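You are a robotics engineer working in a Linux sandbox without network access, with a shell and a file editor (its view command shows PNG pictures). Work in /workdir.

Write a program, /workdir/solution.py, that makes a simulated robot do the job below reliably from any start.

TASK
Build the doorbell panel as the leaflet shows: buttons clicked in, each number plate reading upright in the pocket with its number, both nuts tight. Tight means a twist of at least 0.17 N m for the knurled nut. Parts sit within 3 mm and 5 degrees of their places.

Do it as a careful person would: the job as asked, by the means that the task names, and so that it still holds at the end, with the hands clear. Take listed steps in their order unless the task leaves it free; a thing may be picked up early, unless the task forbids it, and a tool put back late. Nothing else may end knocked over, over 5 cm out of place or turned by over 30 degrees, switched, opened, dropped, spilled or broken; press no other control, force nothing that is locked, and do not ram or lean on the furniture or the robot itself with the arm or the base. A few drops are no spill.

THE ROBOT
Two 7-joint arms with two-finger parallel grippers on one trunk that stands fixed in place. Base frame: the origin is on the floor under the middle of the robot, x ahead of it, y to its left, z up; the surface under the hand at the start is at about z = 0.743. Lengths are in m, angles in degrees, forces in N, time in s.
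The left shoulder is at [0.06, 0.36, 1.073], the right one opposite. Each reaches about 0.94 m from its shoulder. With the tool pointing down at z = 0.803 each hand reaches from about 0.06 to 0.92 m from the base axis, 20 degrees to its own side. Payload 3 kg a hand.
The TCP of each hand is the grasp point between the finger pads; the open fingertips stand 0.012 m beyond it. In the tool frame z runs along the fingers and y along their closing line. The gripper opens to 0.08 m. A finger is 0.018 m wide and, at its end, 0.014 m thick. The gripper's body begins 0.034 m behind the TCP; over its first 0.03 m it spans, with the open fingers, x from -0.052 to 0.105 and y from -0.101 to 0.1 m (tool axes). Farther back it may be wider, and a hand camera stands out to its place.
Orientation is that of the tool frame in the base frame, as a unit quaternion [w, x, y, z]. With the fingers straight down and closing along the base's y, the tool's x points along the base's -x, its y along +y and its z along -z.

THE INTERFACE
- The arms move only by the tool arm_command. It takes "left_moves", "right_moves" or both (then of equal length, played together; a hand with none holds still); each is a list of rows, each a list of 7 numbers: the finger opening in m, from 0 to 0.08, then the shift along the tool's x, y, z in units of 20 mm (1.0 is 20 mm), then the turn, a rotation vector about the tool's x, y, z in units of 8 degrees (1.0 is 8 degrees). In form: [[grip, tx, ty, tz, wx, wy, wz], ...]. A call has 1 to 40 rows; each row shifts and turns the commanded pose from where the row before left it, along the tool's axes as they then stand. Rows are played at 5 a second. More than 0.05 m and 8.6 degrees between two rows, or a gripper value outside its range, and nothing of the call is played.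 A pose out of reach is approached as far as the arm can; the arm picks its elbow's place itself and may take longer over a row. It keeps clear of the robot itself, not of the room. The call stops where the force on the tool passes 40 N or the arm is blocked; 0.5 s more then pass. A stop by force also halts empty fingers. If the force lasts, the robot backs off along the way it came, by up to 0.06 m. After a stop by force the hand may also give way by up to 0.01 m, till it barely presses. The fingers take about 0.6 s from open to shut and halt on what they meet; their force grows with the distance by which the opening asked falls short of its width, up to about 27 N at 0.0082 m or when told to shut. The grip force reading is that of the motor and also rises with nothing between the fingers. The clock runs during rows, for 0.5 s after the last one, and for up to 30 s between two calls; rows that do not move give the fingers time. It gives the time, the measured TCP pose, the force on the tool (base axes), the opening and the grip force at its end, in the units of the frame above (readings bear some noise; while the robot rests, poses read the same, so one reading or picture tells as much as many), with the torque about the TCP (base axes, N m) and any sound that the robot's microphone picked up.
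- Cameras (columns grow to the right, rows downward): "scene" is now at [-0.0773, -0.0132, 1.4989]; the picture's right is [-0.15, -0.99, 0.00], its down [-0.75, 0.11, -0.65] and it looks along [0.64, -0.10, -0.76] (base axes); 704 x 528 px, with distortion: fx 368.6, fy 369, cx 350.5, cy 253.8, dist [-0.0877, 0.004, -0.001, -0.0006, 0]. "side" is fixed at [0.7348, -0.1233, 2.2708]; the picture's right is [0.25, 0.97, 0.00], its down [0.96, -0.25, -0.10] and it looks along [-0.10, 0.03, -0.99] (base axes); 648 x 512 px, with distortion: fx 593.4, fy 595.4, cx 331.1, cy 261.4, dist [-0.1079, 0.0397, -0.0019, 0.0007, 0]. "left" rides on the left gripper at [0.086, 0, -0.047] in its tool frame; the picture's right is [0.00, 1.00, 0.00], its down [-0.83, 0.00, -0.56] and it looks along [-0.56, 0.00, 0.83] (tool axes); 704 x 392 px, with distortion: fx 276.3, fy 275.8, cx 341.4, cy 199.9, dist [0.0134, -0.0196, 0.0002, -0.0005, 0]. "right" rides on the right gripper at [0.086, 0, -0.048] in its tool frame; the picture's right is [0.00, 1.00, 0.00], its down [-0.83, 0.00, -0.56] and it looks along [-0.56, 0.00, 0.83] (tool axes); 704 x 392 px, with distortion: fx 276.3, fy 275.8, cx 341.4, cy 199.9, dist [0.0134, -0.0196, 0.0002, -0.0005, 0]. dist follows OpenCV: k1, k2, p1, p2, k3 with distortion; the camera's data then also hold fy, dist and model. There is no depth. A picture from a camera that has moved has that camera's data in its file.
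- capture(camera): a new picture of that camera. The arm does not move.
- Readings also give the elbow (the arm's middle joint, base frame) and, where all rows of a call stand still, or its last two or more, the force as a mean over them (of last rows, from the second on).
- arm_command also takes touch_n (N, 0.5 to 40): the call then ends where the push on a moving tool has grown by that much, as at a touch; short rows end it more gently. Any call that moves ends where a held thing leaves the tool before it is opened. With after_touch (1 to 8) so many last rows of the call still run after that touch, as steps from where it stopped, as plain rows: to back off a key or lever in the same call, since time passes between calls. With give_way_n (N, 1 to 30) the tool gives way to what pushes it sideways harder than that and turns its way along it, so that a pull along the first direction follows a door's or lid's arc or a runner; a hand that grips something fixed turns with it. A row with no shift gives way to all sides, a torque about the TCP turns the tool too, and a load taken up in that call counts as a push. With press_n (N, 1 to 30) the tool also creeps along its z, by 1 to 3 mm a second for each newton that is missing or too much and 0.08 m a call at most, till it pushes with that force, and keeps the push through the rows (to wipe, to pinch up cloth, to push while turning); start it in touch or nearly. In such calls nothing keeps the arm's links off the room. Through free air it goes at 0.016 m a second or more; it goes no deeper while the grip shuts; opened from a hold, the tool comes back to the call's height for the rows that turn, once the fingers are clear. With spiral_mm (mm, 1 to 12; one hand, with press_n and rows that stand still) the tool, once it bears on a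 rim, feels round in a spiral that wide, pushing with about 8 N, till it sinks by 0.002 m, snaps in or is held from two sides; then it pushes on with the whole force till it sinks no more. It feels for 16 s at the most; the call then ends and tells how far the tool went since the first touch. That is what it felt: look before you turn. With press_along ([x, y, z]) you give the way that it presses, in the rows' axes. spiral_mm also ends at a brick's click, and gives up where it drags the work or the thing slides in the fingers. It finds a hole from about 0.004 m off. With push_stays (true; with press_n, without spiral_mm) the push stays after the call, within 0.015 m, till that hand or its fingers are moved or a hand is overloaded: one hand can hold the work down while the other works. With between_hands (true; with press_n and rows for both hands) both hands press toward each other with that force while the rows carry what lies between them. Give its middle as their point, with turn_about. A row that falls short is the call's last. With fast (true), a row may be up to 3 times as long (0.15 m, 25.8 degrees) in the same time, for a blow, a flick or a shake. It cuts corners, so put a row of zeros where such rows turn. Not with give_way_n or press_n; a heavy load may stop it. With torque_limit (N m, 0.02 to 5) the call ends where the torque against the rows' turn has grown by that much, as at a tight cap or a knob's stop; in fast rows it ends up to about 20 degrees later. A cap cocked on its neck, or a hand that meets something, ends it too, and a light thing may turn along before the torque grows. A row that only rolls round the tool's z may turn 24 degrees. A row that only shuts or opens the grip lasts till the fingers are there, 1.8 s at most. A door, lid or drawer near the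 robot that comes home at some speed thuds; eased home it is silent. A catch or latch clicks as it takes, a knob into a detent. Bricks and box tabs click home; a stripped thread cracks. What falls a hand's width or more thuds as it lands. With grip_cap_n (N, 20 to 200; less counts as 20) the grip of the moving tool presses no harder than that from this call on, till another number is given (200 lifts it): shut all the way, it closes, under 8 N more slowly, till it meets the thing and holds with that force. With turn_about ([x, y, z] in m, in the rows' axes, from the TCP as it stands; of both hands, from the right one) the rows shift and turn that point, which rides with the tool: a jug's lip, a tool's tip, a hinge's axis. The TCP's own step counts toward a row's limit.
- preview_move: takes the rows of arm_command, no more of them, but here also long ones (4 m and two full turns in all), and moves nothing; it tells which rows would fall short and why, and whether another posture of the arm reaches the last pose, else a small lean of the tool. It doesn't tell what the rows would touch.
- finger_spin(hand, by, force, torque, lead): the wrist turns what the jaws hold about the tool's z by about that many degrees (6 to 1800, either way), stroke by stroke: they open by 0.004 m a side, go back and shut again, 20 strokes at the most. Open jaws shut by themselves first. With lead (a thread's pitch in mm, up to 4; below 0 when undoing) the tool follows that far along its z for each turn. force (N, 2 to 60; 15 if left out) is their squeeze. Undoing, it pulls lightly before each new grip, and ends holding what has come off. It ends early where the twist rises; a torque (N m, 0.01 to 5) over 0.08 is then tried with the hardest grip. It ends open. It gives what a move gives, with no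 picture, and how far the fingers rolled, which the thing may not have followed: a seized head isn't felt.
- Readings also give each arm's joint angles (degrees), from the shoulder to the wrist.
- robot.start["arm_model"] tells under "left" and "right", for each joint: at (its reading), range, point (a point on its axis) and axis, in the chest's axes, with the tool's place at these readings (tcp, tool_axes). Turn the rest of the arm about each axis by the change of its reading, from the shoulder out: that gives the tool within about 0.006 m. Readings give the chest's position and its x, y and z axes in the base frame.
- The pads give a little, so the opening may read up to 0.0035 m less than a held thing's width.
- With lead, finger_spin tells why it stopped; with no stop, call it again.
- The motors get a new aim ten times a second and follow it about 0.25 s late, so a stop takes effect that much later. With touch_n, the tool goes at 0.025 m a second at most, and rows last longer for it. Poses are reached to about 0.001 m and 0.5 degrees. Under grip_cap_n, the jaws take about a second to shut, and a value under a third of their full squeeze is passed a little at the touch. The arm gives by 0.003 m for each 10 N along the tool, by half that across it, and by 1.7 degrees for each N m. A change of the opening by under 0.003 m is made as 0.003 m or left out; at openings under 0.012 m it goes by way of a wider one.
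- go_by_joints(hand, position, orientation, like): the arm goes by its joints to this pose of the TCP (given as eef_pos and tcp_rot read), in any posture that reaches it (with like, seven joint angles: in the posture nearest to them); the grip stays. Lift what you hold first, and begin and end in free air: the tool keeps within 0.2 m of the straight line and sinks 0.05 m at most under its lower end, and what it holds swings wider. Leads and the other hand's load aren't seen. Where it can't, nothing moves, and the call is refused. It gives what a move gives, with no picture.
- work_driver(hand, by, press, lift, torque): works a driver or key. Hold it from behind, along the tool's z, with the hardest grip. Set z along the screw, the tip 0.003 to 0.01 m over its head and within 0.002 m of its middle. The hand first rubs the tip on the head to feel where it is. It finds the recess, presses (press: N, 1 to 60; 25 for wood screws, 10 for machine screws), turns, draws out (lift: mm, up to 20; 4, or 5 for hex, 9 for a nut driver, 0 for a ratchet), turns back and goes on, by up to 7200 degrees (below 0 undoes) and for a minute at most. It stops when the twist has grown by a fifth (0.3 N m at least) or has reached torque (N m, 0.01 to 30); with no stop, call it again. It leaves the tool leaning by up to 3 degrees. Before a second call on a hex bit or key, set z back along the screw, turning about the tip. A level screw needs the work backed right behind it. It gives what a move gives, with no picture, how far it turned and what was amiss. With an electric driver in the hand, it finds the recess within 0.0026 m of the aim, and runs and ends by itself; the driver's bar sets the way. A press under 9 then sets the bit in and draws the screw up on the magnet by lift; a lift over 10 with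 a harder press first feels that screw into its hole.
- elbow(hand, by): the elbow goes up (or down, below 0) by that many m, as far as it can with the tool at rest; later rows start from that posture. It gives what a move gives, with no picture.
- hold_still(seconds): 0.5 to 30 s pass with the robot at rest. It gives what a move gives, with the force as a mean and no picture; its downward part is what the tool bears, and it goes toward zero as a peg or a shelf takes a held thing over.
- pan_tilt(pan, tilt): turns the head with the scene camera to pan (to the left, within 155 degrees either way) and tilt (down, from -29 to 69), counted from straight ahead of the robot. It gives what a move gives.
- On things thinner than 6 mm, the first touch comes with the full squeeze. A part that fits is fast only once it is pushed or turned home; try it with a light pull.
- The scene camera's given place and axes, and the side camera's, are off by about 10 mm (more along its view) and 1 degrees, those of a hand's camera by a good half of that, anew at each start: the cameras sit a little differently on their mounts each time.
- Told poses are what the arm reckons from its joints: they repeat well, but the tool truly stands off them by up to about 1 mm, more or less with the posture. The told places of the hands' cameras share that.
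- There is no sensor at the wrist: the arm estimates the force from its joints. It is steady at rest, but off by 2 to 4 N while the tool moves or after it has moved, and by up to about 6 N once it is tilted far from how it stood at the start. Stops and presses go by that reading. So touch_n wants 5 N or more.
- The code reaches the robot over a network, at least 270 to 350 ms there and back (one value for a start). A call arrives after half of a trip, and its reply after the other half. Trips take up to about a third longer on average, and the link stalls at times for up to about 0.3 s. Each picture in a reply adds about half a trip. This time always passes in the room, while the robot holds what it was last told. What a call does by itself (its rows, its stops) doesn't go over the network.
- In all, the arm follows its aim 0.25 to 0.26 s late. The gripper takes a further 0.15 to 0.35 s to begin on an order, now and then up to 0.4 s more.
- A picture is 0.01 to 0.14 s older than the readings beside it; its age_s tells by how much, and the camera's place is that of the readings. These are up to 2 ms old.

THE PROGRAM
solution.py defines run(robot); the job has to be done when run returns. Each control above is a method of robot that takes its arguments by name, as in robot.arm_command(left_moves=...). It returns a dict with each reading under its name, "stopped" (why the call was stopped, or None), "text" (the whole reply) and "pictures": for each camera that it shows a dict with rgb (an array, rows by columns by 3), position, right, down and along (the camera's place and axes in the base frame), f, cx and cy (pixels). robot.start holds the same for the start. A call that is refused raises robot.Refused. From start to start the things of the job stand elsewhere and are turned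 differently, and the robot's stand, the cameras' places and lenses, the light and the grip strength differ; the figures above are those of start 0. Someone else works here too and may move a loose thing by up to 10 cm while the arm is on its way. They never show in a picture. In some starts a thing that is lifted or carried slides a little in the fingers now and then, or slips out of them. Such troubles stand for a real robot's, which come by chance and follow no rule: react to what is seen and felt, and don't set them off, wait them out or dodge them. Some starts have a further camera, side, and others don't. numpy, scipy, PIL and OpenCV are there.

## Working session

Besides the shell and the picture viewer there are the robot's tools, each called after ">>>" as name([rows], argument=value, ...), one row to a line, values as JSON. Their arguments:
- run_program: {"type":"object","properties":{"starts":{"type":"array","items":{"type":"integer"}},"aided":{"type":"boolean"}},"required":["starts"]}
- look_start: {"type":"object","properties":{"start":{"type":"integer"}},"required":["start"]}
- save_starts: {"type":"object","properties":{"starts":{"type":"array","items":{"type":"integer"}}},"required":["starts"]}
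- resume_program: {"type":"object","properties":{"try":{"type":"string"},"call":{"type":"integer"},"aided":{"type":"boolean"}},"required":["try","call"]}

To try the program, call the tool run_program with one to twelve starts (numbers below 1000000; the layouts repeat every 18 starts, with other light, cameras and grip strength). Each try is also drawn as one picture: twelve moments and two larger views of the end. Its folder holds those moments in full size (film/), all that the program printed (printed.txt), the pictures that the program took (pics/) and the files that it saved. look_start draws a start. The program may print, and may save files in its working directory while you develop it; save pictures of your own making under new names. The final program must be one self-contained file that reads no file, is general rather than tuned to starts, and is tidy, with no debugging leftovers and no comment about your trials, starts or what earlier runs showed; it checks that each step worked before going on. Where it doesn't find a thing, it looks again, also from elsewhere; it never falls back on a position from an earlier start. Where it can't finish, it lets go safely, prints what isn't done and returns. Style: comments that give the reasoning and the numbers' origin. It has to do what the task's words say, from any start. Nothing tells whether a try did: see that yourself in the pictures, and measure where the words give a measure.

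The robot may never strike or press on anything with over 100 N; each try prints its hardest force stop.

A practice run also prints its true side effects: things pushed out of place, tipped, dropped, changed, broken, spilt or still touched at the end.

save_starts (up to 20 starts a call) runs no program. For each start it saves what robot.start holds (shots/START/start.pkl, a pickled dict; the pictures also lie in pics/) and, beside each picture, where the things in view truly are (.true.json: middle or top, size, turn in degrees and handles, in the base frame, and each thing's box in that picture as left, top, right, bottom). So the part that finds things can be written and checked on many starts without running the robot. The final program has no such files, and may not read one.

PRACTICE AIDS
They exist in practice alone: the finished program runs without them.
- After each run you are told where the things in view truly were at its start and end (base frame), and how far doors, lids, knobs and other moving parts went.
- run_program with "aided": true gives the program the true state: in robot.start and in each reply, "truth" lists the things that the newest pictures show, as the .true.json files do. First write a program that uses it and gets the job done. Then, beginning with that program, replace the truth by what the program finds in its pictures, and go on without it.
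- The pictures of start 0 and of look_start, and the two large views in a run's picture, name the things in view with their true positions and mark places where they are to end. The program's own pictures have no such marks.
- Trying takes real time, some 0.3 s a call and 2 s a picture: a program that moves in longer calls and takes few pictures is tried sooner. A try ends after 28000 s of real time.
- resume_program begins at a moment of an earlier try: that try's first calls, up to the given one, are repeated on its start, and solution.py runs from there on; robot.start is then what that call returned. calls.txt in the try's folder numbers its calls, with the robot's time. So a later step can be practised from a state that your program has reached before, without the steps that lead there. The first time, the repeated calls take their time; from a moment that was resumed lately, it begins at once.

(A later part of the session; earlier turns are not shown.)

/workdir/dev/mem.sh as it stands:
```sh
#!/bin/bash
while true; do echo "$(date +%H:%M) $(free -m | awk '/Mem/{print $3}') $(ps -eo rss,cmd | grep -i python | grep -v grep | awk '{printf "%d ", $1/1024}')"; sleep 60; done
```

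```bash
cd /workdir && cat src/10_geometry.py src/30_shapes.py dev/logger.py dev/build.py dev/ed.py
```

```text
"""Builds the doorbell panel in the leaflet's order: speaker, eight buttons, number
plates 1-4 and 5-8, face plate, two knurled nuts.

Everything is planned in the frame of the back panel as it lies at first: the origin
is the middle of its top, x runs to the right as its digits read, y away from the
reader, z up. The panel also serves as the target on which each hand camera is
calibrated. Parts are found by fitting their edges to the hand cameras' pictures. A part
that can't go straight to its place (tipped over, or out of the placing arm's reach) is
first set down on the mat, as often as it takes to right it.

Lengths are in m, angles in degrees, forces in N, unless a name or comment says otherwise.
"""
import functools
import itertools

import cv2
import numpy as np
from scipy.optimize import least_squares
from scipy.spatial.transform import Rotation

MM = 0.001
X, Y, Z = np.eye(3)

# ---- The kit and the bench, measured by triangulation in calibrated hand pictures. ----
PANEL_HALF = np.array([140, 80]) * MM
ROWS = np.array([54, 18, -18, -54]) * MM
SOCKETS = np.array([[x * MM, y] for x in (-46, 47) for y in ROWS])
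POCKETS = np.array([[x * MM, y] for x in (-8, 85) for y in ROWS])  # numbered 1 to 8
SPEAKER_WELL = np.array([-88, 36]) * MM
POCKET_HALF, SOCKET_RADIUS, WELL_RADIUS = np.array([25, 12]) * MM, 9 * MM, 24 * MM
STUDS = np.array([[-118, -40], [126, 0]]) * MM
STUD_TOP = 20 * MM
FLOOR = -6 * MM  # of sockets, pockets and the well
MAT_Z, BENCH_Z = -30 * MM, -39 * MM
MAT = np.array([[-0.450, -0.215], [0.410, 0.125]])  # lower and upper corner
TAPE = np.array([[-0.320, 0.125], [0.180, 0.165]])
BENCH = np.array([[-0.610, -0.245], [0.770, 0.515]])
# Centroid of each printed digit from the middle of its pocket.
DIGIT_OFFSETS = np.array([[-0.27, -0.62], [-0.04, -0.20], [0.38, -0.06], [0.33, -0.21],
                          [-0.18, 0.18], [-0.45, -0.13], [-0.11, 1.62], [-0.22, 0.04]]) * MM
DIGITS = np.c_[POCKETS + DIGIT_OFFSETS, np.full(8, -5.5 * MM)]
# The bench's height is told as about 0.743 m; this only seeds the search for the panel.
PANEL_HEIGHT_GUESS = 0.743 - BENCH_Z

# ---- The gripper, from the robot's description. ----
TIP = 12 * MM  # fingertips beyond the TCP
FINGER_HALF_WIDTH, FINGER_THICKNESS = 9 * MM, 14 * MM
OPEN = 80 * MM


class Trouble(Exception):
    """A step didn't work out; the caller looks again and retries."""


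# ======================================================================================
# Poses: 4 x 4 matrices, singly or stacked
# ======================================================================================

def pose(place=(0, 0, 0), axes=np.eye(3)):
    place, axes = np.asarray(place, float), np.asarray(axes, float)
    result = np.zeros(np.broadcast_shapes(place.shape[:-1], axes.shape[:-2]) + (4, 4))
    result[..., :3, :3], result[..., :3, 3], result[..., 3, 3] = axes, place, 1
    return result


def shift(x=0.0, y=0.0, z=0.0):
    return pose(np.stack(np.broadcast_arrays(x, y, z), -1))


def turn(axis, degrees):
    vector = np.radians(degrees)[..., None] * np.asarray(axis, float)
    matrix = Rotation.from_rotvec(vector.reshape(-1, 3)).as_matrix()
    return pose(axes=matrix.reshape(vector.shape + (3,)))


def inverse(frame):
    axes = np.swapaxes(frame[..., :3, :3], -1, -2)
    return pose(-(axes @ frame[..., :3, 3:])[..., 0], axes)


def rotated(frame, vectors):
    return np.asarray(vectors) @ np.swapaxes(frame[..., :3, :3], -1, -2)


def placed(frame, points):
    """Points (n x 3) given in the frame, in the frame's parent."""
    return rotated(frame, points) + frame[..., None, :3, 3]


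def rotation_vector(frame):
    """In radians."""
    matrix = frame[..., :3, :3]
    return Rotation.from_matrix(matrix.reshape(-1, 3, 3)).as_rotvec().reshape(matrix.shape[:-1])


def difference(start, end):
    """Shift and rotation vector (radians), both in the parent's axes, from start to end."""
    return np.concatenate([end[..., :3, 3] - start[..., :3, 3],
                           rotation_vector(end @ inverse(start))], -1)


def nudged(frame, step):
    """The frame shifted and turned about its own origin: the reverse of difference()."""
    spin = turn(step[..., 3:], np.degrees(1.0))
    return pose(frame[..., :3, 3] + step[..., :3], (spin @ frame)[..., :3, :3])


def length(vectors):
    return np.sqrt(np.einsum("...i,...i", vectors, vectors))


def unit(vectors):
    return vectors / (length(vectors)[..., None] + 1e-12)


def apart(a, b):
    """Distance and angle between two poses."""
    step = difference(a, b)
    return length(step[..., :3]), np.degrees(length(step[..., 3:]))


def angle_between(a, b):
    return np.degrees(np.arccos(np.clip(np.sum(unit(a) * unit(b), -1), -1, 1)))


def wrapped(degrees):
    return (degrees + 180) % 360 - 180


# Fingers straight down, closing along the panel's x, the camera on the reader's side.
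DOWN = pose(axes=np.array([-Y, -X, -Z]).T)


def aim(place, yaw=0.0, pitch=0.0, roll=0.0):
    """A tool pose. Pitch turns about the closing line and raises the camera."""
    return pose(place) @ turn(Z, yaw) @ DOWN @ turn(Y, pitch) @ turn(X, roll)


def grid(*values):
    """Every combination of the values, as one flat array for each."""
    return [v.ravel() for v in np.meshgrid(*values, indexing="ij")]


def inside(points, corners, margin=0.0):
    x, y = points[..., 0], points[..., 1]
    return ((x >= corners[0][0] - margin) & (x <= corners[1][0] + margin)
            & (y >= corners[0][1] - margin) & (y <= corners[1][1] + margin))


def box_distance(points, low, high):
    """Signed distance from a box that is aligned with the axes."""
    excess = np.maximum(np.asarray(low) - points, points - np.asarray(high))
    deepest = np.maximum(np.maximum(excess[..., 0], excess[..., 1]), excess[..., 2])
    return length(np.maximum(excess, 0)) + np.minimum(deepest, 0)


def box_corners(low, high):
    return np.array(list(itertools.product(*zip(low, high))))


# ======================================================================================
# The parts' shapes
# ======================================================================================

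class Prism:
    """An upright cylinder (radius) or box (two half widths) of a part. Sizes are in mm.

    One without height is a mark on a face. Trust is less for rounded or mirroring edges,
    which don't show quite where they are.
    """

    def __init__(self, half, bottom, top, material, centre=(0, 0), trust=1.0, facing=1):
        self.half, self.centre = np.atleast_1d(half) * MM, np.array([*centre, 0]) * MM
        self.bottom, self.top = bottom * MM, top * MM
        self.material, self.trust, self.facing = material, trust, facing
        self.round, self.flat = len(self.half) == 1, bottom == top

    def distance(self, points):
        across = (points - self.centre)[..., :2]
        across = length(across)[..., None] if self.round else np.abs(across)
        along = np.maximum(self.bottom - points[..., 2:], points[..., 2:] - self.top)
        excess = np.concatenate([across - self.half, along], -1)
        deepest = np.maximum(np.maximum(excess[..., 0], excess[..., 1]), excess[..., -1])
        return length(np.maximum(excess, 0)) + np.minimum(deepest, 0)

    def corners(self, sides):
        if self.round:
            return self.centre + self.half * turn(Z, np.arange(sides) * 360 / sides)[:, :3, 0]
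        return self.centre + np.array([[1, -1, 0], [1, 1, 0], [-1, 1, 0], [-1, -1, 0]]) * [*self.half, 0]

    def edges(self, spacing):
        """Rows of: point, tangent, the normals of the two faces, sharpness, trust."""
        rows = []

        def line(a, b, one, other, sharp):
            count = max(1, round(length(b - a) / spacing))
            for share in (np.arange(count) + 0.5) / count:
                rows.append([*(a + share * (b - a)), *unit(b - a), *one, *other, sharp, self.trust])

        sides = max(16, round(6.3 * self.half[0] / spacing))
        ring = self.corners(sides)
        if self.round:  # the middles of the polygon's sides are to lie on the circle
            ring = self.centre + (ring - self.centre) / np.cos(np.pi / sides)
        ends = [(self.top, self.facing)] if self.flat else [(self.top, 1), (self.bottom, -1)]
        for (a, b), (z, up) in itertools.product(zip(ring, np.roll(ring, -1, 0)), ends):
            line(a + z * Z, b + z * Z, up * Z, up * Z if self.flat else unit(np.cross(b - a, Z)), True)
        if not self.flat:
            ring = self.corners(48)
            normals = unit(np.cross(ring - np.roll(ring, 1, 0), Z))
            for corner, one, other in zip(ring, normals, np.roll(normals, -1, 0)):
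                line(corner + self.bottom * Z, corner + self.top * Z, one, other, not self.round)
        return np.array(rows)


class Shape:
    """A kind of part. Its origin is the middle of its outline and height, z points up.

    Sizes are in mm. The sides are the ways to grip it, as the heading of the closing line
    and the width there; the first one suits its seat. The fingertips go past the handle by depth.
    """

    def __init__(self, name, height, prisms, spacing, rests, sides, depth, self_righting=30, handle=(0, 0, 0)):
        self.name, self.height, self.prisms = name, height * MM, prisms
        self.sides, self.depth, self.handle = sides, depth * MM, np.array(handle) * MM
        self.self_righting = self_righting  # it falls back onto its foot from this tilt
        self.solids = [prism for prism in prisms if not prism.flat]
        self.round = all(prism.round for prism in prisms)
        self.rests = np.array(rests)  # the ways in which it can lie on a level top
        self.edges = np.concatenate([prism.edges(spacing * MM) for prism in prisms])
        self.hull = np.concatenate([solid.corners(16) + z * Z for solid in self.solids
                                    for z in (solid.bottom, solid.top)])
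        self.radius = length(self.hull).max()
        self.skin, self.normals, self.materials = self.cover(1.6 * spacing * MM)
        self.evidence = np.array([EVIDENCE[material] for material in self.materials])
        self.wobble = np.degrees(2.5 * MM / self.radius)  # what a fit of its tilt may be off by
        self._shown = {}

    def distance(self, points):
        return np.min([solid.distance(points) for solid in self.solids], 0)

    def cover(self, spacing):
        """Evenly spread points on the surface, their normals and their materials."""
        ticks = np.arange(-self.radius, self.radius, spacing)
        # A skew lattice meets all faces alike.
        points = rotated(turn(unit(np.array([1, 2, 3])), 50), np.stack(grid(ticks, ticks, ticks), 1))
        points = points[np.abs(self.distance(points)) < spacing / 2]
        normals = unit(np.stack([self.distance(points + 1e-5 * axis) - self.distance(points)
                                 for axis in (X, Y, Z)], 1))
        points = points - self.distance(points)[:, None] * normals
        materials = np.full(len(points), self.prisms[0].material, object)
        for prism in self.prisms:
            # A mark may stand a little proud of the face that bears it.
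            onto = points * [1, 1, 0] + prism.top * Z if prism.flat else points
            bears = (prism.distance(onto) < 0.01 * MM) & (length(onto - points) < 2 * MM)
            points[bears], materials[bears] = onto[bears], prism.material
        if self.name == "nut":  # its flat faces are polished
            materials[(materials == "steel") & (np.abs(normals[:, 2]) > 0.7)] = "mirror"
        return points, normals, materials

    def unhidden(self, points, eye):
        """Which of the points on the part the part itself doesn't hide from the eye."""
        way = np.geomspace(0.7 * MM, 50 * MM, 14)[:, None, None] * unit(eye - points)
        return self.distance(points + way).min(0) > -0.05 * MM

    def visible_edges(self, eye):
        """Points, tangents and trust of the edges that show from the eye (part's frame)."""
        sight = unit(eye - self.edges[:, :3])
        one, other = (np.sum(sight * self.edges[:, i:i + 3], 1) > 0 for i in (6, 9))
        edges = self.edges[np.where(self.edges[:, 12] > 0, one | other, one ^ other)]
        edges = edges[self.unhidden(edges[:, :3], eye)]
        return edges[:, :3], edges[:, 3:6], edges[:, 13]

    def shown(self, eyes):
        """For each eye (part's frame), the area with which each point of the skin shows."""
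        sights = unit(eyes)
        cells, which = np.unique(np.round(4 * sights), axis=0, return_inverse=True)
        for cell in map(tuple, cells):
            if cell not in self._shown:
                far = 0.15 * unit(np.array(cell))
                self._shown[cell] = self.unhidden(self.skin + 0.7 * MM * self.normals, far)
        table = np.array([self._shown[cell] for cell in map(tuple, cells)])
        return np.maximum(sights @ self.normals.T, 0) * table[which.ravel()] * (4 / len(self.skin))


def tipped(*degrees):
    return [turn(X, angle) for angle in degrees]


SPEAKER = Shape("speaker", 16, [Prism(23, -7.5, 7.5, "black")], 4, tipped(0, 90), [(0, 46)], 0.5, 45)
BUTTON = Shape("button", 19, [Prism(8, -9.2, 6.7, "brass"), Prism(5.65, 8.3, 8.3, "white")],
               1.7, tipped(0, 90, 180), [(0, 16)], 1, 34)
NUT = Shape("nut", 16, [Prism(12.3, -3, 8, "steel"), Prism(7, -8, -3, "steel", trust=0.5),
                        Prism(3.35, 8, 8, "hole"), Prism(3.35, -8, -8, "hole", facing=-1)],
            1.8, tipped(0, 43, 90, 180), [(0, 24.6)], 0, 30)
PLATE_COLOURS = ["red", "orange", "yellow", "green", "teal", "blue", "purple", "pink"]  # 1 to 8
PLATES = [Shape(f"plate {number}", 16,
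                [Prism((23.7, 10.7), -8, -3.9, colour, trust=0.4), Prism((21.7, 8.7), -3.9, 7.7, colour, trust=0.6),
                 Prism((16, 6), 8.2, 8.2, "white")],
                2.5, tipped(0, 100, 180) + [turn(Y, 100)], [(90, 18.5), (0, 46)], 0.5, 45)
          for number, colour in enumerate(PLATE_COLOURS, 1)]
BACK_PANEL = Shape("back panel", 0, [Prism(PANEL_HALF / MM, MAT_Z / MM, 0, "black")], 8, tipped(0), [], 0)
BAR_X = 26 * MM
FACE_PLATE = Shape("face plate", 24,
                   [Prism(PANEL_HALF / MM, -12, -9.7, "steel"), Prism((6, 60), -9.7, 11, "white", (BAR_X / MM, 0), 0.2),
                    Prism(27, -9.7, 3, "steel", SPEAKER_WELL / MM, 0.2)]
                   + [Prism(half, -9.7, -9.7, "window", centre / MM) for half, centres in
                      (((23.25, 10.3), POCKETS), (9.4, SOCKETS), (4.2, STUDS)) for centre in centres],
                   7, tipped(0), [(0, 14)], 1, handle=(BAR_X / MM, 0, 3))


# ---------------- development harness ----------------
import pickle as _pickle, time as _time, traceback as _tb, sys as _sys
class Logged:
    def __init__(s, robot):
        s._r = robot; s.start = robot.start; s.Refused = robot.Refused; s.n = 0; s.t = 0
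        s._f = open('log.pkl', 'wb'); _pickle.dump(('start', {}, robot.start), s._f); s._f.flush()
    def __getattr__(s, name):
        def f(**k):
            try:
                o = getattr(s._r, name)(**k)
            except s._r.Refused as e:
                _pickle.dump((name, k, 'REFUSED ' + str(e)), s._f); s._f.flush(); log('REFUSED', name, e); raise
            s.n += 1; s.t = o.get('time_s', s.t)
            c = dict(o)
            if c.get('pictures'):
                c['pictures'] = {n: dict(p, rgb=cv2.imencode('.png', np.asarray(p['rgb'], np.uint8))[1].tobytes()) for n, p in o['pictures'].items()}
            _pickle.dump((name, k, c), s._f); s._f.flush()
            if name not in ('capture', 'preview_move'):
                side = k.get('hand') or ('left' if 'left_moves' in k else 'right')
                opts = {a: (len(b) if a.endswith('moves') else b) for a, b in k.items() if a not in ('position', 'orientation', 'like')}
                if side + '_eef_pos' in o:
                    log('   ', name, opts, o[side + '_eef_pos'], 'F', o[side + '_force'], 'gap', o[side + '_finger_gap'], o[side + '_grasp_force'], 'q', np.round(o[side + '_joint angles']).astype(int).tolist(), '|', {a: str(b)[:150] for a, b in o.items() if a not in s.start and 'mean force' not in a and 'joints allow' not in a and a != 'stops so far'} or '')
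            return o
        return f
_LOG = None; _ROBOT = None
def log(*a):
    global _LOG
    if _LOG is None: _LOG = open('trace.txt', 'w')
    with np.printoptions(precision=4, suppress=True, linewidth=200):
        _LOG.write('[%d %.0fs] ' % (_ROBOT.n, _ROBOT.t) + ' '.join(map(str, a)) + '\n'); _LOG.flush()
_inner_run = run
def run(robot):
    global _ROBOT
    _ROBOT = Logged(robot); t0 = _time.time(); c0 = _time.process_time()
    try:
        _inner_run(_ROBOT)
    except Exception:
        log(_tb.format_exc()); print(_tb.format_exc()[-600:])
    print('real %.0f cpu %.0f sim %.0f calls %d' % (_time.time() - t0, _time.process_time() - c0, _ROBOT.t, _ROBOT.n))
def keep(tag, part, views, held=None):
    with open('keep.pkl', 'ab') as f:
        _pickle.dump(dict(tag=tag, n=_ROBOT.n, name=part.shape.name, frame=part.frame, held=held,
                          views=[dict(n=v.n, camera=v.camera, tool=v.tool, gap=v.gap, cast=v.cast) for v in views]), f)
_look = Arm.look
def _numbered_look(arm):
    v = _look(arm); v.n = _ROBOT.n; return v
Arm.look = _numbered_look
def checkpoint(job, done):
    parts = lambda ps: [(p.shape.name, p.frame, p.troubles) for p in ps]
    arms = [job.arms[0], job.arms[0].other]
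    state = dict(done=done, n=_ROBOT.n, loose=parts(job.inventory.loose), fitted=parts(job.inventory.fitted), leaflet=job.room.leaflet, panel=job.inventory.panel, pusher=job.pusher and job.pusher.side,
                 start=job.first_start if hasattr(job, 'first_start') else None,
                 arms=[dict(side=a.side, seed=a.calibration.seed, values=a.calibration.values, panel=a.panel, cast=a.calibration.cast, rest=a.rest, ready=a.ready, grip=a.grip, reading=a.reading, commanded=a.commanded) for a in arms])
    for a in state['arms']: a['reading'] = {k: v for k, v in a['reading'].items() if k != 'pictures'}
    _pickle.dump(state, open('state_%d.pkl' % done, 'wb')); log('=== STEP', done, STEPS[done][0].name if done < len(STEPS) else 'end')
def resume(job):
    """With /workdir/tmp/resume.txt ('run step') and a robot time above zero, restores that checkpoint."""
    if _ROBOT.start.get('time_s', 1) == 0: return None
    folder, done = open('/workdir/tmp/resume.txt').read().split()
    state = _pickle.load(open('/workdir/runs/%s/state_%s.pkl' % (folder, done), 'rb'))
    job.first_start = _ROBOT.start = state['start'] or _pickle.load(open('/workdir/runs/%s/log.pkl' % folder, 'rb'))[2]
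    shapes = {s.name: s for s in KIT}; arms = []
    for a in state['arms']:
        arm = Arm(_ROBOT, a['side'], job.room, a['seed']); c = arm.calibration; c.values, c.panel, c.cast = a['values'], a['panel'], a['cast']
        arm.rest, arm.ready, arm.grip, arm.reading, arm.commanded = a['rest'], a['ready'], a['grip'], a['reading'], a['commanded']; arms.append(arm)
    arms[0].other, arms[1].other = arms[1], arms[0]; job.arms = [a for a in arms if a.ready]
    job.room.leaflet, job.room.margin = state['leaflet'], 15 * MM
    job.inventory.loose, job.inventory.fitted = ([Part(shapes[n], f) for n, f, _ in state[k]] for k in ('loose', 'fitted'))
    job.inventory.panel = state.get('panel', np.eye(4)); job.pusher = {a.side: a for a in arms}.get(state.get('pusher', arms[0].side))
    return state['done']
def chaos(job, arm, move): pass
def final_look(job):
    if job.arms and not any(a.part for a in job.arms):
        arm = job.arms[0]; views = [job.look_at(arm, (0, 0, 0), 0.2, 0, p, r) for p, r in ((15, 0), (-15, 0))]
        keep('final', Part(FACE_PLATE, np.eye(4)), list(filter(None, views)))
def culprit(arm, joints, reached=None):
    if reached is not None and not reached.all(): return 'unreached at %d/%d %s' % (np.argmin(reached), len(reached), joints[np.argmin(reached)].round())
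    c, r = arm.spheres(joints); o, sz = arm.other.spheres(arm.other.read('joint angles')); large = sz > .02
    opts = {'other': (length(c[:, :, None] - o[large]) - sz[large] - .06).min(2) - r, 'room': arm.room.clearance(c) - r + 1e-6}
    for i, (lo, hi) in enumerate(FURNITURE): opts['box%d' % i] = box_distance(c, lo, hi) - r
    k = min(opts, key=lambda k: opts[k].min()); i, j = np.unravel_index(np.argmin(opts[k]), opts[k].shape)
    return '%s %.3f row %d/%d sphere %d at %s' % (k, opts[k].min(), i, len(joints), j, c[i, j].round(2))
"""build.py [main.py] [--final]: concatenates src into solution.py. Lines ending in '#dev' are dropped from the final file."""
import sys, glob
final = '--final' in sys.argv
mains = [a for a in sys.argv[1:] if not a.startswith('--')]
text = ''.join(open(f).read().rstrip('\n') + '\n\n\n' for f in sorted(glob.glob('/workdir/src/*.py')) + mains)
if final:
    text = ''.join(l for l in text.splitlines(True) if not l.rstrip().endswith('#dev')).rstrip('\n') + '\n'
else:
    text += open('/workdir/dev/logger.py').read()
compile(text, 'solution.py', 'exec')
open('/workdir/solution.py', 'w').write(text)
print(len(text.splitlines()), 'lines')
"""Small editing helpers: F(path) opens, rep(a,b) replaces, cut(a,b,new) replaces from a up to b."""
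import atexit
_cur=[None,None]
def _flush():
    if _cur[0]: open(_cur[0],'w').write(_cur[1])
atexit.register(_flush)
def F(p):
    import glob
    _flush(); p=(glob.glob('/workdir/src/'+p+'*') or ['/workdir/'+p])[0]; _cur[:]=[p,open(p).read()]
def rep(a,b,n=1):
    assert _cur[1].count(a)==n,(a,_cur[1].count(a)); _cur[1]=_cur[1].replace(a,b)
def cut(a,b,new):
    s=_cur[1]; i=s.index(a); j=s.index(b,i) if b else len(s); _cur[1]=s[:i]+new+s[j:]
```

```bash
cd /workdir && pkill -f mem.sh; ls runs | tail -15; cat dev/seg.sh dev/report.py; for r in runs/023*; do echo "== $r"; awk '/=== STEP 17/,/=== STEP 18/' $r/trace.txt | grep -E "inspect|PLAN|at grasp|inserted|spiral|SLIP|top |TROUBLE|PANEL" | cut -c1-170; done
```

```text
020_start7
021_start12
022_start4
023_start0
023_start10
023_start13
023_start14
023_start15
023_start16
023_start17
023_start2
023_start3
023_start5
023_start6
023_start8
#!/bin/bash
# seg.sh run from to [width]: a stretch of a trace, shortened
awk -v a=$2 -v b=$3 '/^\[/{n=substr($1,2)+0} n>=a && n<=b' /workdir/runs/$1/trace.txt | sed -E "s/arm_command//; s/'[a-z]*_moves': //; s/ +/ /g; s/; the commanded pose (is now the measured one|now lies.*got)//; s/the force on the tool changed by as much as was asked/touch/; s/ \((left|right) hand\)//; s/'hand': //" | ( [ -z "$Q" ] && sed -E "s/q \[[^]]*\]//" || cat ) | cut -c1-${4:-200}
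"""One compact line of events per run."""
import sys,re,glob
for pat in sys.argv[1:]:
  for f in sorted(glob.glob(f'/workdir/runs/{pat}*/trace.txt'),key=lambda f:int(f.split('start')[1].split('/')[0])):
    out=[]; step=-1; snaps=0
    for l in open(f):
        m=re.match(r'\[(\d+) \d+s\] (.*)',l)
        if not m: continue
        n,t=m.groups(); e=None
        if t.startswith('=== STEP'): step=int(t.split()[2])
        elif t.startswith('TROUBLE'): e='!'+t[8:].replace('the ','')+'@'+n
        elif t.startswith('SLIP'): e='slip%.1f'%float(t.split()[1])
        elif t.startswith('spiral'): e='sp'+t.split()[1]+'>'+t.split()[3]
        elif t.startswith('PANEL'): v=[float(x) for x in re.findall(r'[-\d.e]+',t[6:])]; e='P(%.1f,%.1f,%.1f)'%(v[0],v[1],v[5])
        elif t.startswith('TWIST'): e='TW'+('+' if 'torque' in t else '-')+'%.0f'%((-float(t.split()[-1])+90)%360-90)
        elif 'finger_spin' in t: e='spin'+re.search(r"rolled': '(\d+)",t).group(1)
        elif t.startswith(('REFUSED','NOWAY','look_at','gone','CHAOS')): e=t[:28]+'@'+n
        if 'leant' in t: e='LEANT@'+n
        if 'passed its limit' in t: e='F40@'+n
        if 'blocked' in t: e='BLOCKED@'+n
        if "'heard'" in t:
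            h=re.search(r"'heard': '([^']*)'",t).group(1)
            if h=='snap': snaps+=1
            else: e='HEARD '+h+'@'+n
        if e: out.append((step,e))
    s=''; last=None
    for st,e in out: s+=(' |%d '%st if st!=last else ' ')+e; last=st
    print(f.split('/')[-2],'snaps',snaps,s)
== runs/023_start0
[579 1211s] inspect face plate 2 [-311.7 -119.2  -17.2] tilt 0 q 0.97 [(1.92, 0), (1.25, 0), (1.85, 0), (1.85, 0)]
[579 1211s] PLAN face plate left ('direct', -5, 0, np.float64(0.028))
[582 1218s] at grasp [ 0.084   0.318  -0.1392] 8
[587 1233s] inserted face plate short 0.5 [0.1464 0.7275]
[592 1241s] top 6 [0.1536 0.3109 0.813 ] None
== runs/023_start10
[503 1024s] inspect face plate 2 [-306.3 -106.8  -17.6] tilt 0 q 0.95 [(1.87, 0), (1.37, 0), (1.81, 0), (1.81, 0)]
[503 1024s] PLAN face plate left ('direct', 0, 0, np.float64(0.028))
[506 1030s] at grasp [-0.1215 -0.674   0.0293] 8
[511 1043s] inserted face plate short 0.6 [0.5628 0.7335]
[516 1051s] top 6 [0.4586 0.9744 0.4723] None
== runs/023_start13
[536 1156s] inspect face plate 2 [-307.8 -102.5  -17.4] tilt 0 q 0.96 [(1.87, 0), (1.81, 0), (1.33, 0), (1.81, 0)]
[536 1156s] PLAN face plate right ('direct', 0, 0, np.float64(0.028))
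[539 1163s] at grasp [0.332  0.0807 0.319 ] 8
[544 1176s] inserted face plate short 10.6 [-0.0302  0.6944]
[546 1178s] SLIP 0.0
[548 1183s] inserted face plate short 10.6 [0.597  0.4563]
[549 1193s]     arm_command {'right_moves': 3, 'press_n': 10, 'spiral_mm': 1.5} [0.4938, -0.5683, 0.7974] F [0.4, 0.4, -2.2] gap 0.0128 27.7 q [-18, 21, -7, 140, 7, 19, 1
[549 1193s] spiral 1.5 short -1.6 [-0.5775 -0.4846]
[554 1202s] top 6 [-0.6242  0.0908  0.5534] None
== runs/023_start14
[507 1016s] inspect face plate 2 [-305.8 -107.2  -17.2] tilt 0 q 0.96 [(1.9, 0), (1.28, 0), (1.84, 0), (1.84, 0)]
[507 1016s] PLAN face plate left ('direct', 0, 0, np.float64(0.028))
[510 1023s] at grasp [ 0.4247 -0.2483  0.6191] 8
[515 1035s] inserted face plate short 14.5 [-0.945   0.2235]
[517 1036s] SLIP 2.0
[519 1040s] inserted face plate short 14.0 [-0.7682  0.9083]
[520 1044s]     arm_command {'left_moves': 3, 'press_n': 10, 'spiral_mm': 1.5} [0.5984, 0.1197, 0.8115] F [1.1, 0.9, -2.6] gap 0.0129 32.9 q [28, 30, -3, 119, 2, 30, 30] 
[520 1044s] spiral 1.5 short 6.6 [-0.1525  0.1359]
[521 1062s]     arm_command {'left_moves': 3, 'press_n': 10, 'spiral_mm': 3.5} [0.5988, 0.1179, 0.7983] F [6.1, 3.4, 3.7] gap 0.0129 33.0 q [28, 32, -4, 118, 1, 28, 31] |
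[521 1062s] spiral 3.5 short -6.3 [1.6746 0.3363]
[526 1071s] top 6 [-0.2626 -0.2018 -0.0203] None
== runs/023_start15
== runs/023_start16
[569 1185s] inspect face plate 2 [-307.3 -103.6  -16.8] tilt 0 q 0.96 [(1.89, 0), (1.26, 0), (1.2, 0), (1.83, 0)]
[569 1185s] PLAN face plate left ('direct', 0, 0, np.float64(0.028))
[572 1191s] at grasp [ 0.4796  0.4565 -0.1886] 8
[577 1203s] inserted face plate short 9.2 [0.2748 0.4325]
[579 1205s] SLIP 0.0
[581 1210s] inserted face plate short 0.5 [0.0657 0.4493]
[586 1219s] top 6 [-0.1576  0.5263  0.3601] None
== runs/023_start17
[456 946s] inspect face plate 2 [-306.5 -107.3  -17.9] tilt 0 q 0.97 [(1.91, 0), (1.37, 0), (1.21, 0), (1.85, 0)]
[456 946s] PLAN face plate left ('direct', 0, 0, np.float64(0.028))
[459 953s] at grasp [0.0183 0.281  0.3351] 8
[464 966s] inserted face plate short 0.5 [0.162  0.3643]
[469 974s] top 6 [ 0.4973 -0.772   0.3947] None
== runs/023_start2
[461 970s] inspect face plate 2 [-307.  -104.4  -17.5] tilt 0 q 0.95 [(1.86, 0), (1.34, 0), (1.8, 0), (1.8, 0)]
[461 970s] PLAN face plate left ('direct', 0, 0, np.float64(0.028))
[464 977s] at grasp [ 0.0699 -0.3232  0.0222] 8
[469 990s] inserted face plate short 0.6 [ 0.3068 -0.1063]
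[474 998s] top 6 [-0.0758 -0.1977 -0.0579] None
== runs/023_start3
[699 1504s] inspect face plate 2 [-306.  -107.4  -17.7] tilt 0 q 0.95 [(1.86, 0), (1.32, 0), (1.22, 0), (1.8, 0)]
[699 1504s] PLAN face plate left ('direct', 0, 0, np.float64(0.028))
[702 1510s] at grasp [ 0.1012 -0.4815  0.3304] 8
[707 1523s] inserted face plate short 0.9 [-0.326  0.036]
[712 1532s] top 6 [-0.2455  0.3725  0.0986] None
== runs/023_start5
[438 882s] inspect face plate 2 [-307.1 -104.7  -17.6] tilt 0 q 0.96 [(1.89, 0), (1.31, 0), (1.19, 0), (1.83, 0)]
[438 882s] PLAN face plate left ('direct', 0, 0, np.float64(0.028))
[441 888s] at grasp [-0.0943 -0.1196  0.4069] 8
[446 900s] inserted face plate short 10.8 [0.8166 0.4784]
[448 902s] SLIP 0.0
[450 907s] inserted face plate short 0.8 [-0.2225  0.1986]
[455 916s] top 6 [ 0.4628 -0.104   0.2535] None
== runs/023_start6
[512 1031s] inspect face plate 2 [-307.  -104.9  -17.6] tilt 0 q 0.96 [(1.89, 0), (1.31, 0), (1.21, 0), (1.83, 0)]
[512 1031s] PLAN face plate left ('direct', 0, 0, np.float64(0.028))
[515 1038s] at grasp [ 0.0762 -0.4637  0.355 ] 8
[520 1050s] inserted face plate short 10.7 [0.3893 0.3892]
[522 1052s] SLIP 0.5
[524 1056s] inserted face plate short 10.8 [0.6723 0.1656]
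[525 1073s]     arm_command {'left_moves': 3, 'press_n': 10, 'spiral_mm': 1.5} [0.6886, -0.0101, 0.8028] F [-1.8, -0.8, 7.3] gap 0.0133 25.1 q [28, 52, 3, 80, -1, 47, 36]
[525 1073s] spiral 1.5 short 4.8 [-2.1113  2.9016]
[526 1080s]     arm_command {'left_moves': 3, 'press_n': 10, 'spiral_mm': 3.5} [0.6879, -0.0116, 0.7961] F [1.5, 1.1, 3.2] gap 0.014 26.6 q [29, 53, 2, 79, -1, 49, 39] | 
[526 1080s] spiral 3.5 short -1.1 [-0.6669  2.0847]
[531 1088s] top 6 [ 0.2902 -0.0662  0.4938] None
== runs/023_start8
[559 1182s] inspect face plate 2 [-306.6 -106.6  -17. ] tilt 0 q 0.97 [(1.9, 0), (1.25, 0), (1.21, 0), (1.84, 0)]
[559 1182s] PLAN face plate left ('direct', 0, 0, np.float64(0.028))
[562 1188s] at grasp [0.2396 0.0957 0.1787] 8
[567 1201s] inserted face plate short 9.4 [0.2245 0.0723]
[569 1203s] SLIP 0.5
[571 1208s] inserted face plate short 6.4 [0.9247 0.6656]
[572 1225s]     arm_command {'left_moves': 3, 'press_n': 10, 'spiral_mm': 1.5} [0.6548, 0.0438, 0.797] F [-1.3, -0.4, 3.8] gap 0.0127 42.0 q [20, 44, 8, 97, -9, 40, 35] |
[572 1225s] spiral 1.5 short -1.7 [-0.2875 -0.0333]
[577 1235s] top 6 [0.1253 0.1692 0.5349] None
```

```bash
cd /workdir && cat dev/lib.py; cat src/34_find.py
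```

```text
"""Loads the sources for offline work."""
import glob, pickle, json, os, sys, time
for _f in sorted(glob.glob('/workdir/src/*.py')): exec(compile(open(_f).read(), _f, 'exec'))
np.set_printoptions(precision=3, suppress=True, linewidth=200)
VERBOSE = [False]
def log(*a):
    if VERBOSE[0]: print(*a)
def keep(*a): pass
def chaos(*a): pass
def read_log(run):
    f = open(f'/workdir/runs/{run}/log.pkl', 'rb'); out = []
    while True:
        try: out.append(pickle.load(f))
        except EOFError: return out
def decoded(o):
    if isinstance(o, dict) and o.get('pictures'):
        o = dict(o); o['pictures'] = {n: dict(p, rgb=cv2.imdecode(np.frombuffer(p['rgb'], np.uint8), 1)) if isinstance(p['rgb'], bytes) else p for n, p in o['pictures'].items()}
    return o
def save(n, im): cv2.imwrite(f'/workdir/tmp/{n}.png', np.clip(im, 0, 255).astype(np.uint8)[:, :, ::-1] if im.ndim == 3 else im)
def tile(ims, cols):
    h = max(i.shape[0] for i in ims); w = max(i.shape[1] for i in ims)
    ims = [cv2.copyMakeBorder(np.ascontiguousarray(i), 0, h - i.shape[0], 0, w - i.shape[1], 0) for i in ims]
    while len(ims) % cols: ims.append(np.zeros_like(ims[0]))
    return np.vstack([np.hstack(ims[i:i + cols]) for i in range(0, len(ims), cols)])
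def label(im, t, y=12):
    im = np.ascontiguousarray(im); cv2.putText(im, t, (3, y), 0, 0.42, (0, 0, 0), 3); cv2.putText(im, t, (3, y), 0, 0.42, (255, 255, 0), 1); return im
class Refused(Exception): pass
class DryRobot:
    """Follows rows exactly; for checking plans without the simulator."""
    Refused = Refused
    def __init__(s, start):
        s.start = pickle.load(open(f'/workdir/shots/{start}/start.pkl', 'rb')); s.state = {k: v for k, v in s.start.items() if k != 'pictures'}
        s.kin = {n: Kinematics(s.start, n) for n in ('left', 'right')}; s.t = 0
    def arm_command(s, **k):
        n = 'left' if 'left_moves' in k else 'right'; st = s.state = dict(s.state)
        T = pose(st[n + '_eef_pos'], Rotation.from_quat(np.roll(st[n + '_tcp_rot'], -1)).as_matrix())
        path = []
        for r in np.array(k[n + '_moves']):
            assert length(r[1:4]) <= 2.5 and length(r[4:]) * 8 <= 8.6, r
            T = T @ pose(r[1:4] * .02, Rotation.from_rotvec(np.radians(r[4:] * 8)).as_matrix()); s.t += .2; path.append(T)
        s.t += .8; s.calls = getattr(s, 'calls', 0) + 1
        st[n + '_eef_pos'] = T[:3, 3]; st[n + '_tcp_rot'] = np.roll(Rotation.from_matrix(T[:3, :3]).as_quat(), 1); st[n + '_joint angles'] = s.kin[n].follow(np.array(st[n + '_joint angles']), np.array(path))[0][-1]
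        return st
    def go_by_joints(s, hand, position, orientation, like):
        s.state = dict(s.state); s.state[hand + '_joint angles'] = np.array(like); s.t += 1.5; s.postures = getattr(s, 'postures', 0) + 1; return s.state
GATHER = ['010_start0'] + [f'011_start{s}' for s in (1, 2, 3, 4, 6, 7, 8, 9, 10, 11, 14, 16)] + ['009_start13']
def load_views(run, base=None):
    L = read_log(run); st = last = L[0][2]; views = []
    if base: st = pickle.load(open(f'/workdir/runs/{base}/log.pkl', 'rb'))[2]
    for i, (n, k, o) in enumerate(L):
        if n == 'capture' and k['camera'] in ('left', 'right'):
            s = k['camera']; v = View(decoded(o)['pictures'][s]); v.side = s; v.index = i
            v.joints = np.array(last[s + '_joint angles']); v.gap = last[s + '_finger_gap']
            t0 = pose(st[s + '_eef_pos'], Rotation.from_quat(np.roll(st[s + '_tcp_rot'], -1)).as_matrix())
            v.told_tool = v.told @ inverse(inverse(t0) @ View(st['pictures'][s]).told)
            v.read_tool = pose(last[s + '_eef_pos'], Rotation.from_quat(np.roll(last[s + '_tcp_rot'], -1)).as_matrix())
            views.append(v)
        if isinstance(o, dict) and 'left_eef_pos' in o: last = o
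    return st, views
def gathered(run):
    st, views = load_views(run); d = pickle.load(open(f'/workdir/runs/{run}/prep.pkl', 'rb'))
    for v, (c, t, k) in zip(views, d['cams']): v.camera, v.tool, v.calib = c, t, k
    for side in ('left', 'right'):
        vs = [v for v in views if v.side == side]
        if vs:
            c = colour_cast(vs[:10])
            for v in vs: v.cast = c
    return views, d['truth']
def later_views(run, base):
    st, views = load_views(run, base); d = pickle.load(open(f'/workdir/runs/{base}/prep.pkl', 'rb'))
    casts = {v.side: v.cast for v in gathered(base)[0]}
    for v in views:
        c = Calibration(d['cal'][v.side][0]); c.values = d['cal'][v.side][1]; c.apply(v); v.cast = casts[v.side]
    return views, d['truth']
def crop(v, p, half, size=300, draw=None):
    """A virtual camera turned toward p, showing +-half metres."""
    p = np.array(p, float); z = unit(p - v.eye); x = unit(np.cross(z, v.camera[:3, 1])); y = np.cross(z, x)
    g = np.linspace(-half, half, size); P = p + g[None, :, None] * x + g[:, None, None] * y
    im = np.ascontiguousarray(sample(v.rgb, v.project(P), cv2.INTER_CUBIC))
    for pts, col in (draw or []):
        r = pts - v.eye; r = r * (length(p - v.eye) / (r @ z))[:, None]
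        for a, b in zip((r @ x / half + 1) * (size - 1) / 2, (r @ y / half + 1) * (size - 1) / 2): cv2.circle(im, (int(a * 8), int(b * 8)), 5, col, -1, cv2.LINE_AA, 3)
    return im

PAL = np.array([(60,60,90),(110,120,110),(255,255,160),(255,255,255),(190,190,190),(0,0,0),(255,0,0),(255,140,0),(200,180,0),(0,200,0),(0,200,200),(0,0,255),(150,0,220),(255,130,200)], np.uint8)

def culprit(arm, joints, reached=None):
    if reached is not None and not reached.all(): return 'unreached at %d/%d %s' % (np.argmin(reached), len(reached), joints[np.argmin(reached)].round())
    c, r = arm.spheres(joints); o, sz = arm.other.spheres(arm.other.read('joint angles')); large = sz > .02
    opts = {'other': (length(c[:, :, None] - o[large]) - sz[large] - .06).min(2) - r, 'room': arm.room.clearance(c) - r + 1e-6}
    for i, (lo, hi) in enumerate(FURNITURE): opts['box%d' % i] = box_distance(c, lo, hi) - r
    k = min(opts, key=lambda k: opts[k].min()); i, j = np.unravel_index(np.argmin(opts[k]), opts[k].shape)
    return '%s %.3f row %d/%d sphere %d at %s' % (k, opts[k].min(), i, len(joints), j, c[i, j].round(2))

def kept(run, tags=None):
    """The records of keep(), with their views rebuilt."""
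    L = [e for e in read_log(run) if not isinstance(e[2], str)]; f = open(f'/workdir/runs/{run}/keep.pkl', 'rb'); out = []; SH = {s.name: s for s in KIT}
    P = {a['side']: a['panel'] for a in pickle.load(open(glob.glob(f'/workdir/runs/{run}/state_*.pkl')[0], 'rb'))['arms']}
    while True:
        try: r = pickle.load(f)
        except EOFError: return out
        if tags and r['tag'] not in tags: continue
        vs = []
        for d in r['views']:
            n, k, o = L[d['n']]; v = View(decoded(o)['pictures'][k['camera']]); v.side = k['camera']; v.truth = o.get('truth')
            v.camera, v.tool, v.gap, v.cast, v.n = d['camera'], d['tool'], d['gap'], d['cast'], d['n']; v.panel = P[v.side]; vs.append(v)
        out.append(dict(r, views=vs, shape=SH[r['name']], run=run))
def outline(shape, frame, v):
    return placed(frame, shape.visible_edges(placed(inverse(frame), v.eye[None])[0])[0])
RANDOM = np.random.default_rng(0)
LEVEL = np.array([3 * MM, 3 * MM, 0.3 * MM, 0.01, 0.01, 6])  # spreads for a part that lies flat
ANY_WAY = np.array([3 * MM, 3 * MM, 3 * MM, 10, 10, 10])
# The strokes of "FLAT" on a label, and a bar for the digit: x, y of both ends in mm.
LETTERING = np.array([[-13, -2.7, -13, 2.8], [-13, 2.6, -9.6, 2.6], [-13, 0, -9.8, 0], [-7.7, 2.8, -7.7, -2.4],
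                      [-7.7, -2.4, -4.2, -2.4], [-3, -2.7, -0.7, 2.8], [-0.7, 2.8, 1.7, -2.7], [-2, -1, 0.7, -1],
                      [2.1, 2.6, 6.5, 2.6], [4.3, 2.6, 4.3, -2.7], [11.7, 2.6, 11.7, -2.6]]) * MM


def ground_height(points):
    heights = np.where(inside(points, MAT), MAT_Z, BENCH_Z)
    on_panel = inside(points, [-PANEL_HALF, PANEL_HALF])
    spots = points[on_panel][:, None, :2]
    heights[on_panel] = FLOOR * ((np.abs(spots - POCKETS) < POCKET_HALF).all(2) | (length(spots - SOCKETS) < SOCKET_RADIUS)
                                 | (length(spots - SPEAKER_WELL) < WELL_RADIUS)).any(1)
    return heights


def lowered(shape, frames):
    """The frames moved up or down till the part touches the ground."""
    points = placed(frames, np.r_[shape.hull, shape.skin])
    return shift(z=(ground_height(points) - points[..., 2]).max(-1)) @ frames


def colour_match(shape, frames, views):
    """For each frame, how much of the part's area shows the right colours, and how much shows."""
    matching, shown = 0, 1e-6
    for view in views:
        labels = view.labels(placed(frames, shape.skin))
        areas = shape.shown(placed(inverse(frames), view.eye[None])[:, 0]) * (labels > 0) / len(views)
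        matching += np.sum(areas * shape.evidence[np.arange(len(shape.skin)), labels], 1)
        shown += areas.sum(1)
    return matching, shown


def edge_match(shape, frames, views):
    """For frames that differ little, the share of the part's edges that the pictures confirm."""
    found, expected = 0.0, 1e-6
    for view in views:
        points, tangents, trust = shape.visible_edges(placed(inverse(frames[0]), view.eye[None])[0])
        trust = trust * view.sees(placed(frames[0], points))
        normals = view.across(placed(frames[0], points), rotated(frames[0], tangents))[1]
        found += np.tanh(view.contrast(view.project(placed(frames, points)), normals) / 0.09) @ trust
        expected += trust.sum()
    return found / expected


def quality(shape, frame, views):
    """Near 1 for a true fit, under 0.5 for a false one."""
    matching, shown = colour_match(shape, frame[None], views)
    return np.cbrt(matching / np.maximum(shown, 0.4) * edge_match(shape, frame[None], views) ** 2)[0]


def climb(score, frame, spread, rounds=5):
    """Random search for a higher score, in steps that shrink. The spread is as for refine()."""
    for size in np.geomspace(1, 0.25, rounds):
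        moves = RANDOM.normal(size=(36, 6)) * np.r_[spread[:3], np.radians(spread[3:])] * size
        moves[0] = 0
        trials = nudged(frame, moves)
        frame = trials[np.argmax(score(trials))]
    return frame


def likeness(shape, frames, views):
    return 0.6 * colour_match(shape, frames, views)[0] + edge_match(shape, frames, views)


def ways_to_lie(shape, place):
    """For each way of lying near a place: poses (headings x offsets), and whether they are level."""
    ring = turn(Z, np.arange(0, 360, 45))[:, :3, 0]
    spots = place * [1, 1, 0] + 0.25 * shape.radius * np.r_[[0 * X], ring]
    grounds = ground_height(place + 0.8 * shape.radius * ring)
    for rest in shape.rests:
        yaws = [0] if shape.round and abs(rest[2, 2]) > 0.99 else np.arange(0, 360, 15)
        turned = turn(Z, yaws)[:, None] @ rest
        for ground in set(grounds):
            yield pose(spots + (ground - placed(rest, shape.hull)[:, 2].min()) * Z) @ turned, True
        if np.ptp(grounds) and rest[2, 2] > 0.99:  # it may lean on the step
            downhill = unit(-(grounds - grounds.mean()) @ ring)
            for lean in (6, 10, 16) if shape is FACE_PLATE else (15, 30, 55):
                yield lowered(shape, pose(spots) @ turn(np.cross(Z, downhill), lean) @ turned), False


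def locate(shape, place, views, effort=2):
    """The pose of a part near a place, however it lies. More effort follows up more guesses."""
    def by_colour(frames):
        return colour_match(shape, frames, views)[0]

    def by_both(frames):
        return likeness(shape, frames, views)

    def spread(level):
        step, lean = 0.1 * shape.radius, 0 if level else shape.wobble
        return np.array([step, step, lean * 0.15 * MM, lean, lean, 4 + shape.wobble])

    def finish(frame, level):
        for size in (0.5, 0.12) if shape is FACE_PLATE else (0.5,):
            frame = climb(by_both, frame, size * spread(level), 4)
        frame = refine(shape, frame, views, LEVEL if level else ANY_WAY, (3, 2, 1.5))
        # A free fit always scores a little higher, so it has to be clearly better.
        return by_both(frame[None])[0] - (0 if level else 0.06), frame

    guesses = []
    for frames, level in ways_to_lie(shape, place):
        # Colours hardly tell one end from the other, so each range of headings gets a guess.
        for sector in np.array_split(frames, min(len(frames), effort)):
            sector = sector.reshape(-1, 4, 4)
            frame = climb(by_colour, sector[np.argmax(by_colour(sector))], spread(level), 3)
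            guesses.append((by_both(frame[None])[0], frame, level))
    fits = [finish(frame, level) for _, frame, level in sorted(guesses, key=lambda guess: -guess[0])[:effort + 1]]
    best = max(fits, key=lambda fit: fit[0])
    leaning = finish(best[1], False)  # on another part
    locate.fits = [(round(float(s), 2), round(angle_between(f[:3, 2], Z))) for s, f in fits + [leaning]] #dev
    return leaning[1] if leaning[0] > best[0] + 0.03 else best[1]


def legibility(frame, views):
    """Above zero if the plate's label reads along its x axis, below if it reads the other way."""
    window = plane((-14.5 * MM, -4 * MM), (14.5 * MM, 4 * MM), 0.5 * MM, 8.2 * MM).reshape(-1, 3)
    share = np.linspace(0, 1, 12)[:, None, None]
    strokes = (share * LETTERING[:, :2] + (1 - share) * LETTERING[:, 2:]).reshape(-1, 2)
    ink = np.exp(-(length(window[:, None, :2] - strokes).min(1) / MM) ** 2)
    points, votes = placed(frame, window), [0.0]
    for view in views:
        if view.sees(points).all() and angle_between(view.eye - frame[:3, 3], frame[:3, 2]) < 70:
            dark = -view.colours(points).mean(1)
            votes.append(np.corrcoef(dark, ink)[0, 1] - np.corrcoef(dark, ink[::-1])[0, 1])
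    return max(votes, key=abs)


def best_views(views, place, count=3):
    """The views that show a place best: from near by and from above."""
    showing = [view for view in views if view.sees(place + 12 * MM * np.array([X, -X, Y, -Y])).all()]
    return sorted(showing, key=lambda view: length(view.eye - place) ** 2 / (view.eye - place)[2])[:count]


def likely_places(shape, views, raster):
    """Points of the raster where the views agree on the part's main colour, the surest first."""
    table = np.maximum(EVIDENCE[shape.prisms[0].material], 0)
    votes, weights = 0, 1e-9
    for view in views:
        labels = view.labels(raster)
        weight = (labels > 0) * unit(view.eye - raster)[..., 2] ** 2
        votes, weights = votes + weight * table[labels], weights + weight
    step = raster[0, 1, 0] - raster[0, 0, 0]
    core, around = (cv2.GaussianBlur((votes / np.maximum(weights, 0.5)) ** 2, (0, 0), share * shape.radius / step)
                    for share in (0.35, 1.2))
    heat = core - around
    peaks = (heat >= cv2.dilate(heat, np.ones((5, 5)))) & (heat > 0.08)
    return raster[peaks][np.argsort(-heat[peaks])]


def find_leaflet(views):
    """The middle of the leaflet's lower edge, with z up along the paper; or None."""
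    x, z = grid(np.linspace(-0.57, 0.57, 58) * LEAFLET_SIZE[0], np.array([-15, -9, -4, 4, 9, 15, 40]) * MM)
    paper = np.where((np.abs(x) < LEAFLET_SIZE[0] / 2) & (z > 0), 1, -1)
    table = EVIDENCE["white"].round()

    def score(frames):
        labels = np.array([view.labels(placed(frames, np.c_[x, 0 * x, z])) for view in views])
        return np.mean(table[labels].sum(0) / np.maximum((labels > 0).sum(0), 1) * paper, 1)

    across, back, yaw = grid(np.arange(-0.2, 0.21, 0.05), np.arange(0.15, 0.36, 0.012), np.arange(-24, 25, 4))
    frames = shift(across, back, BENCH_Z) @ turn(Z, yaw) @ turn(X, -LEAFLET_LEAN)
    frame = climb(score, frames[np.argmax(score(frames))], [0.025, 0.006, 0, 0, 0, 2], 9)
    return frame if score(frame[None])[0] > 0.6 else None
```

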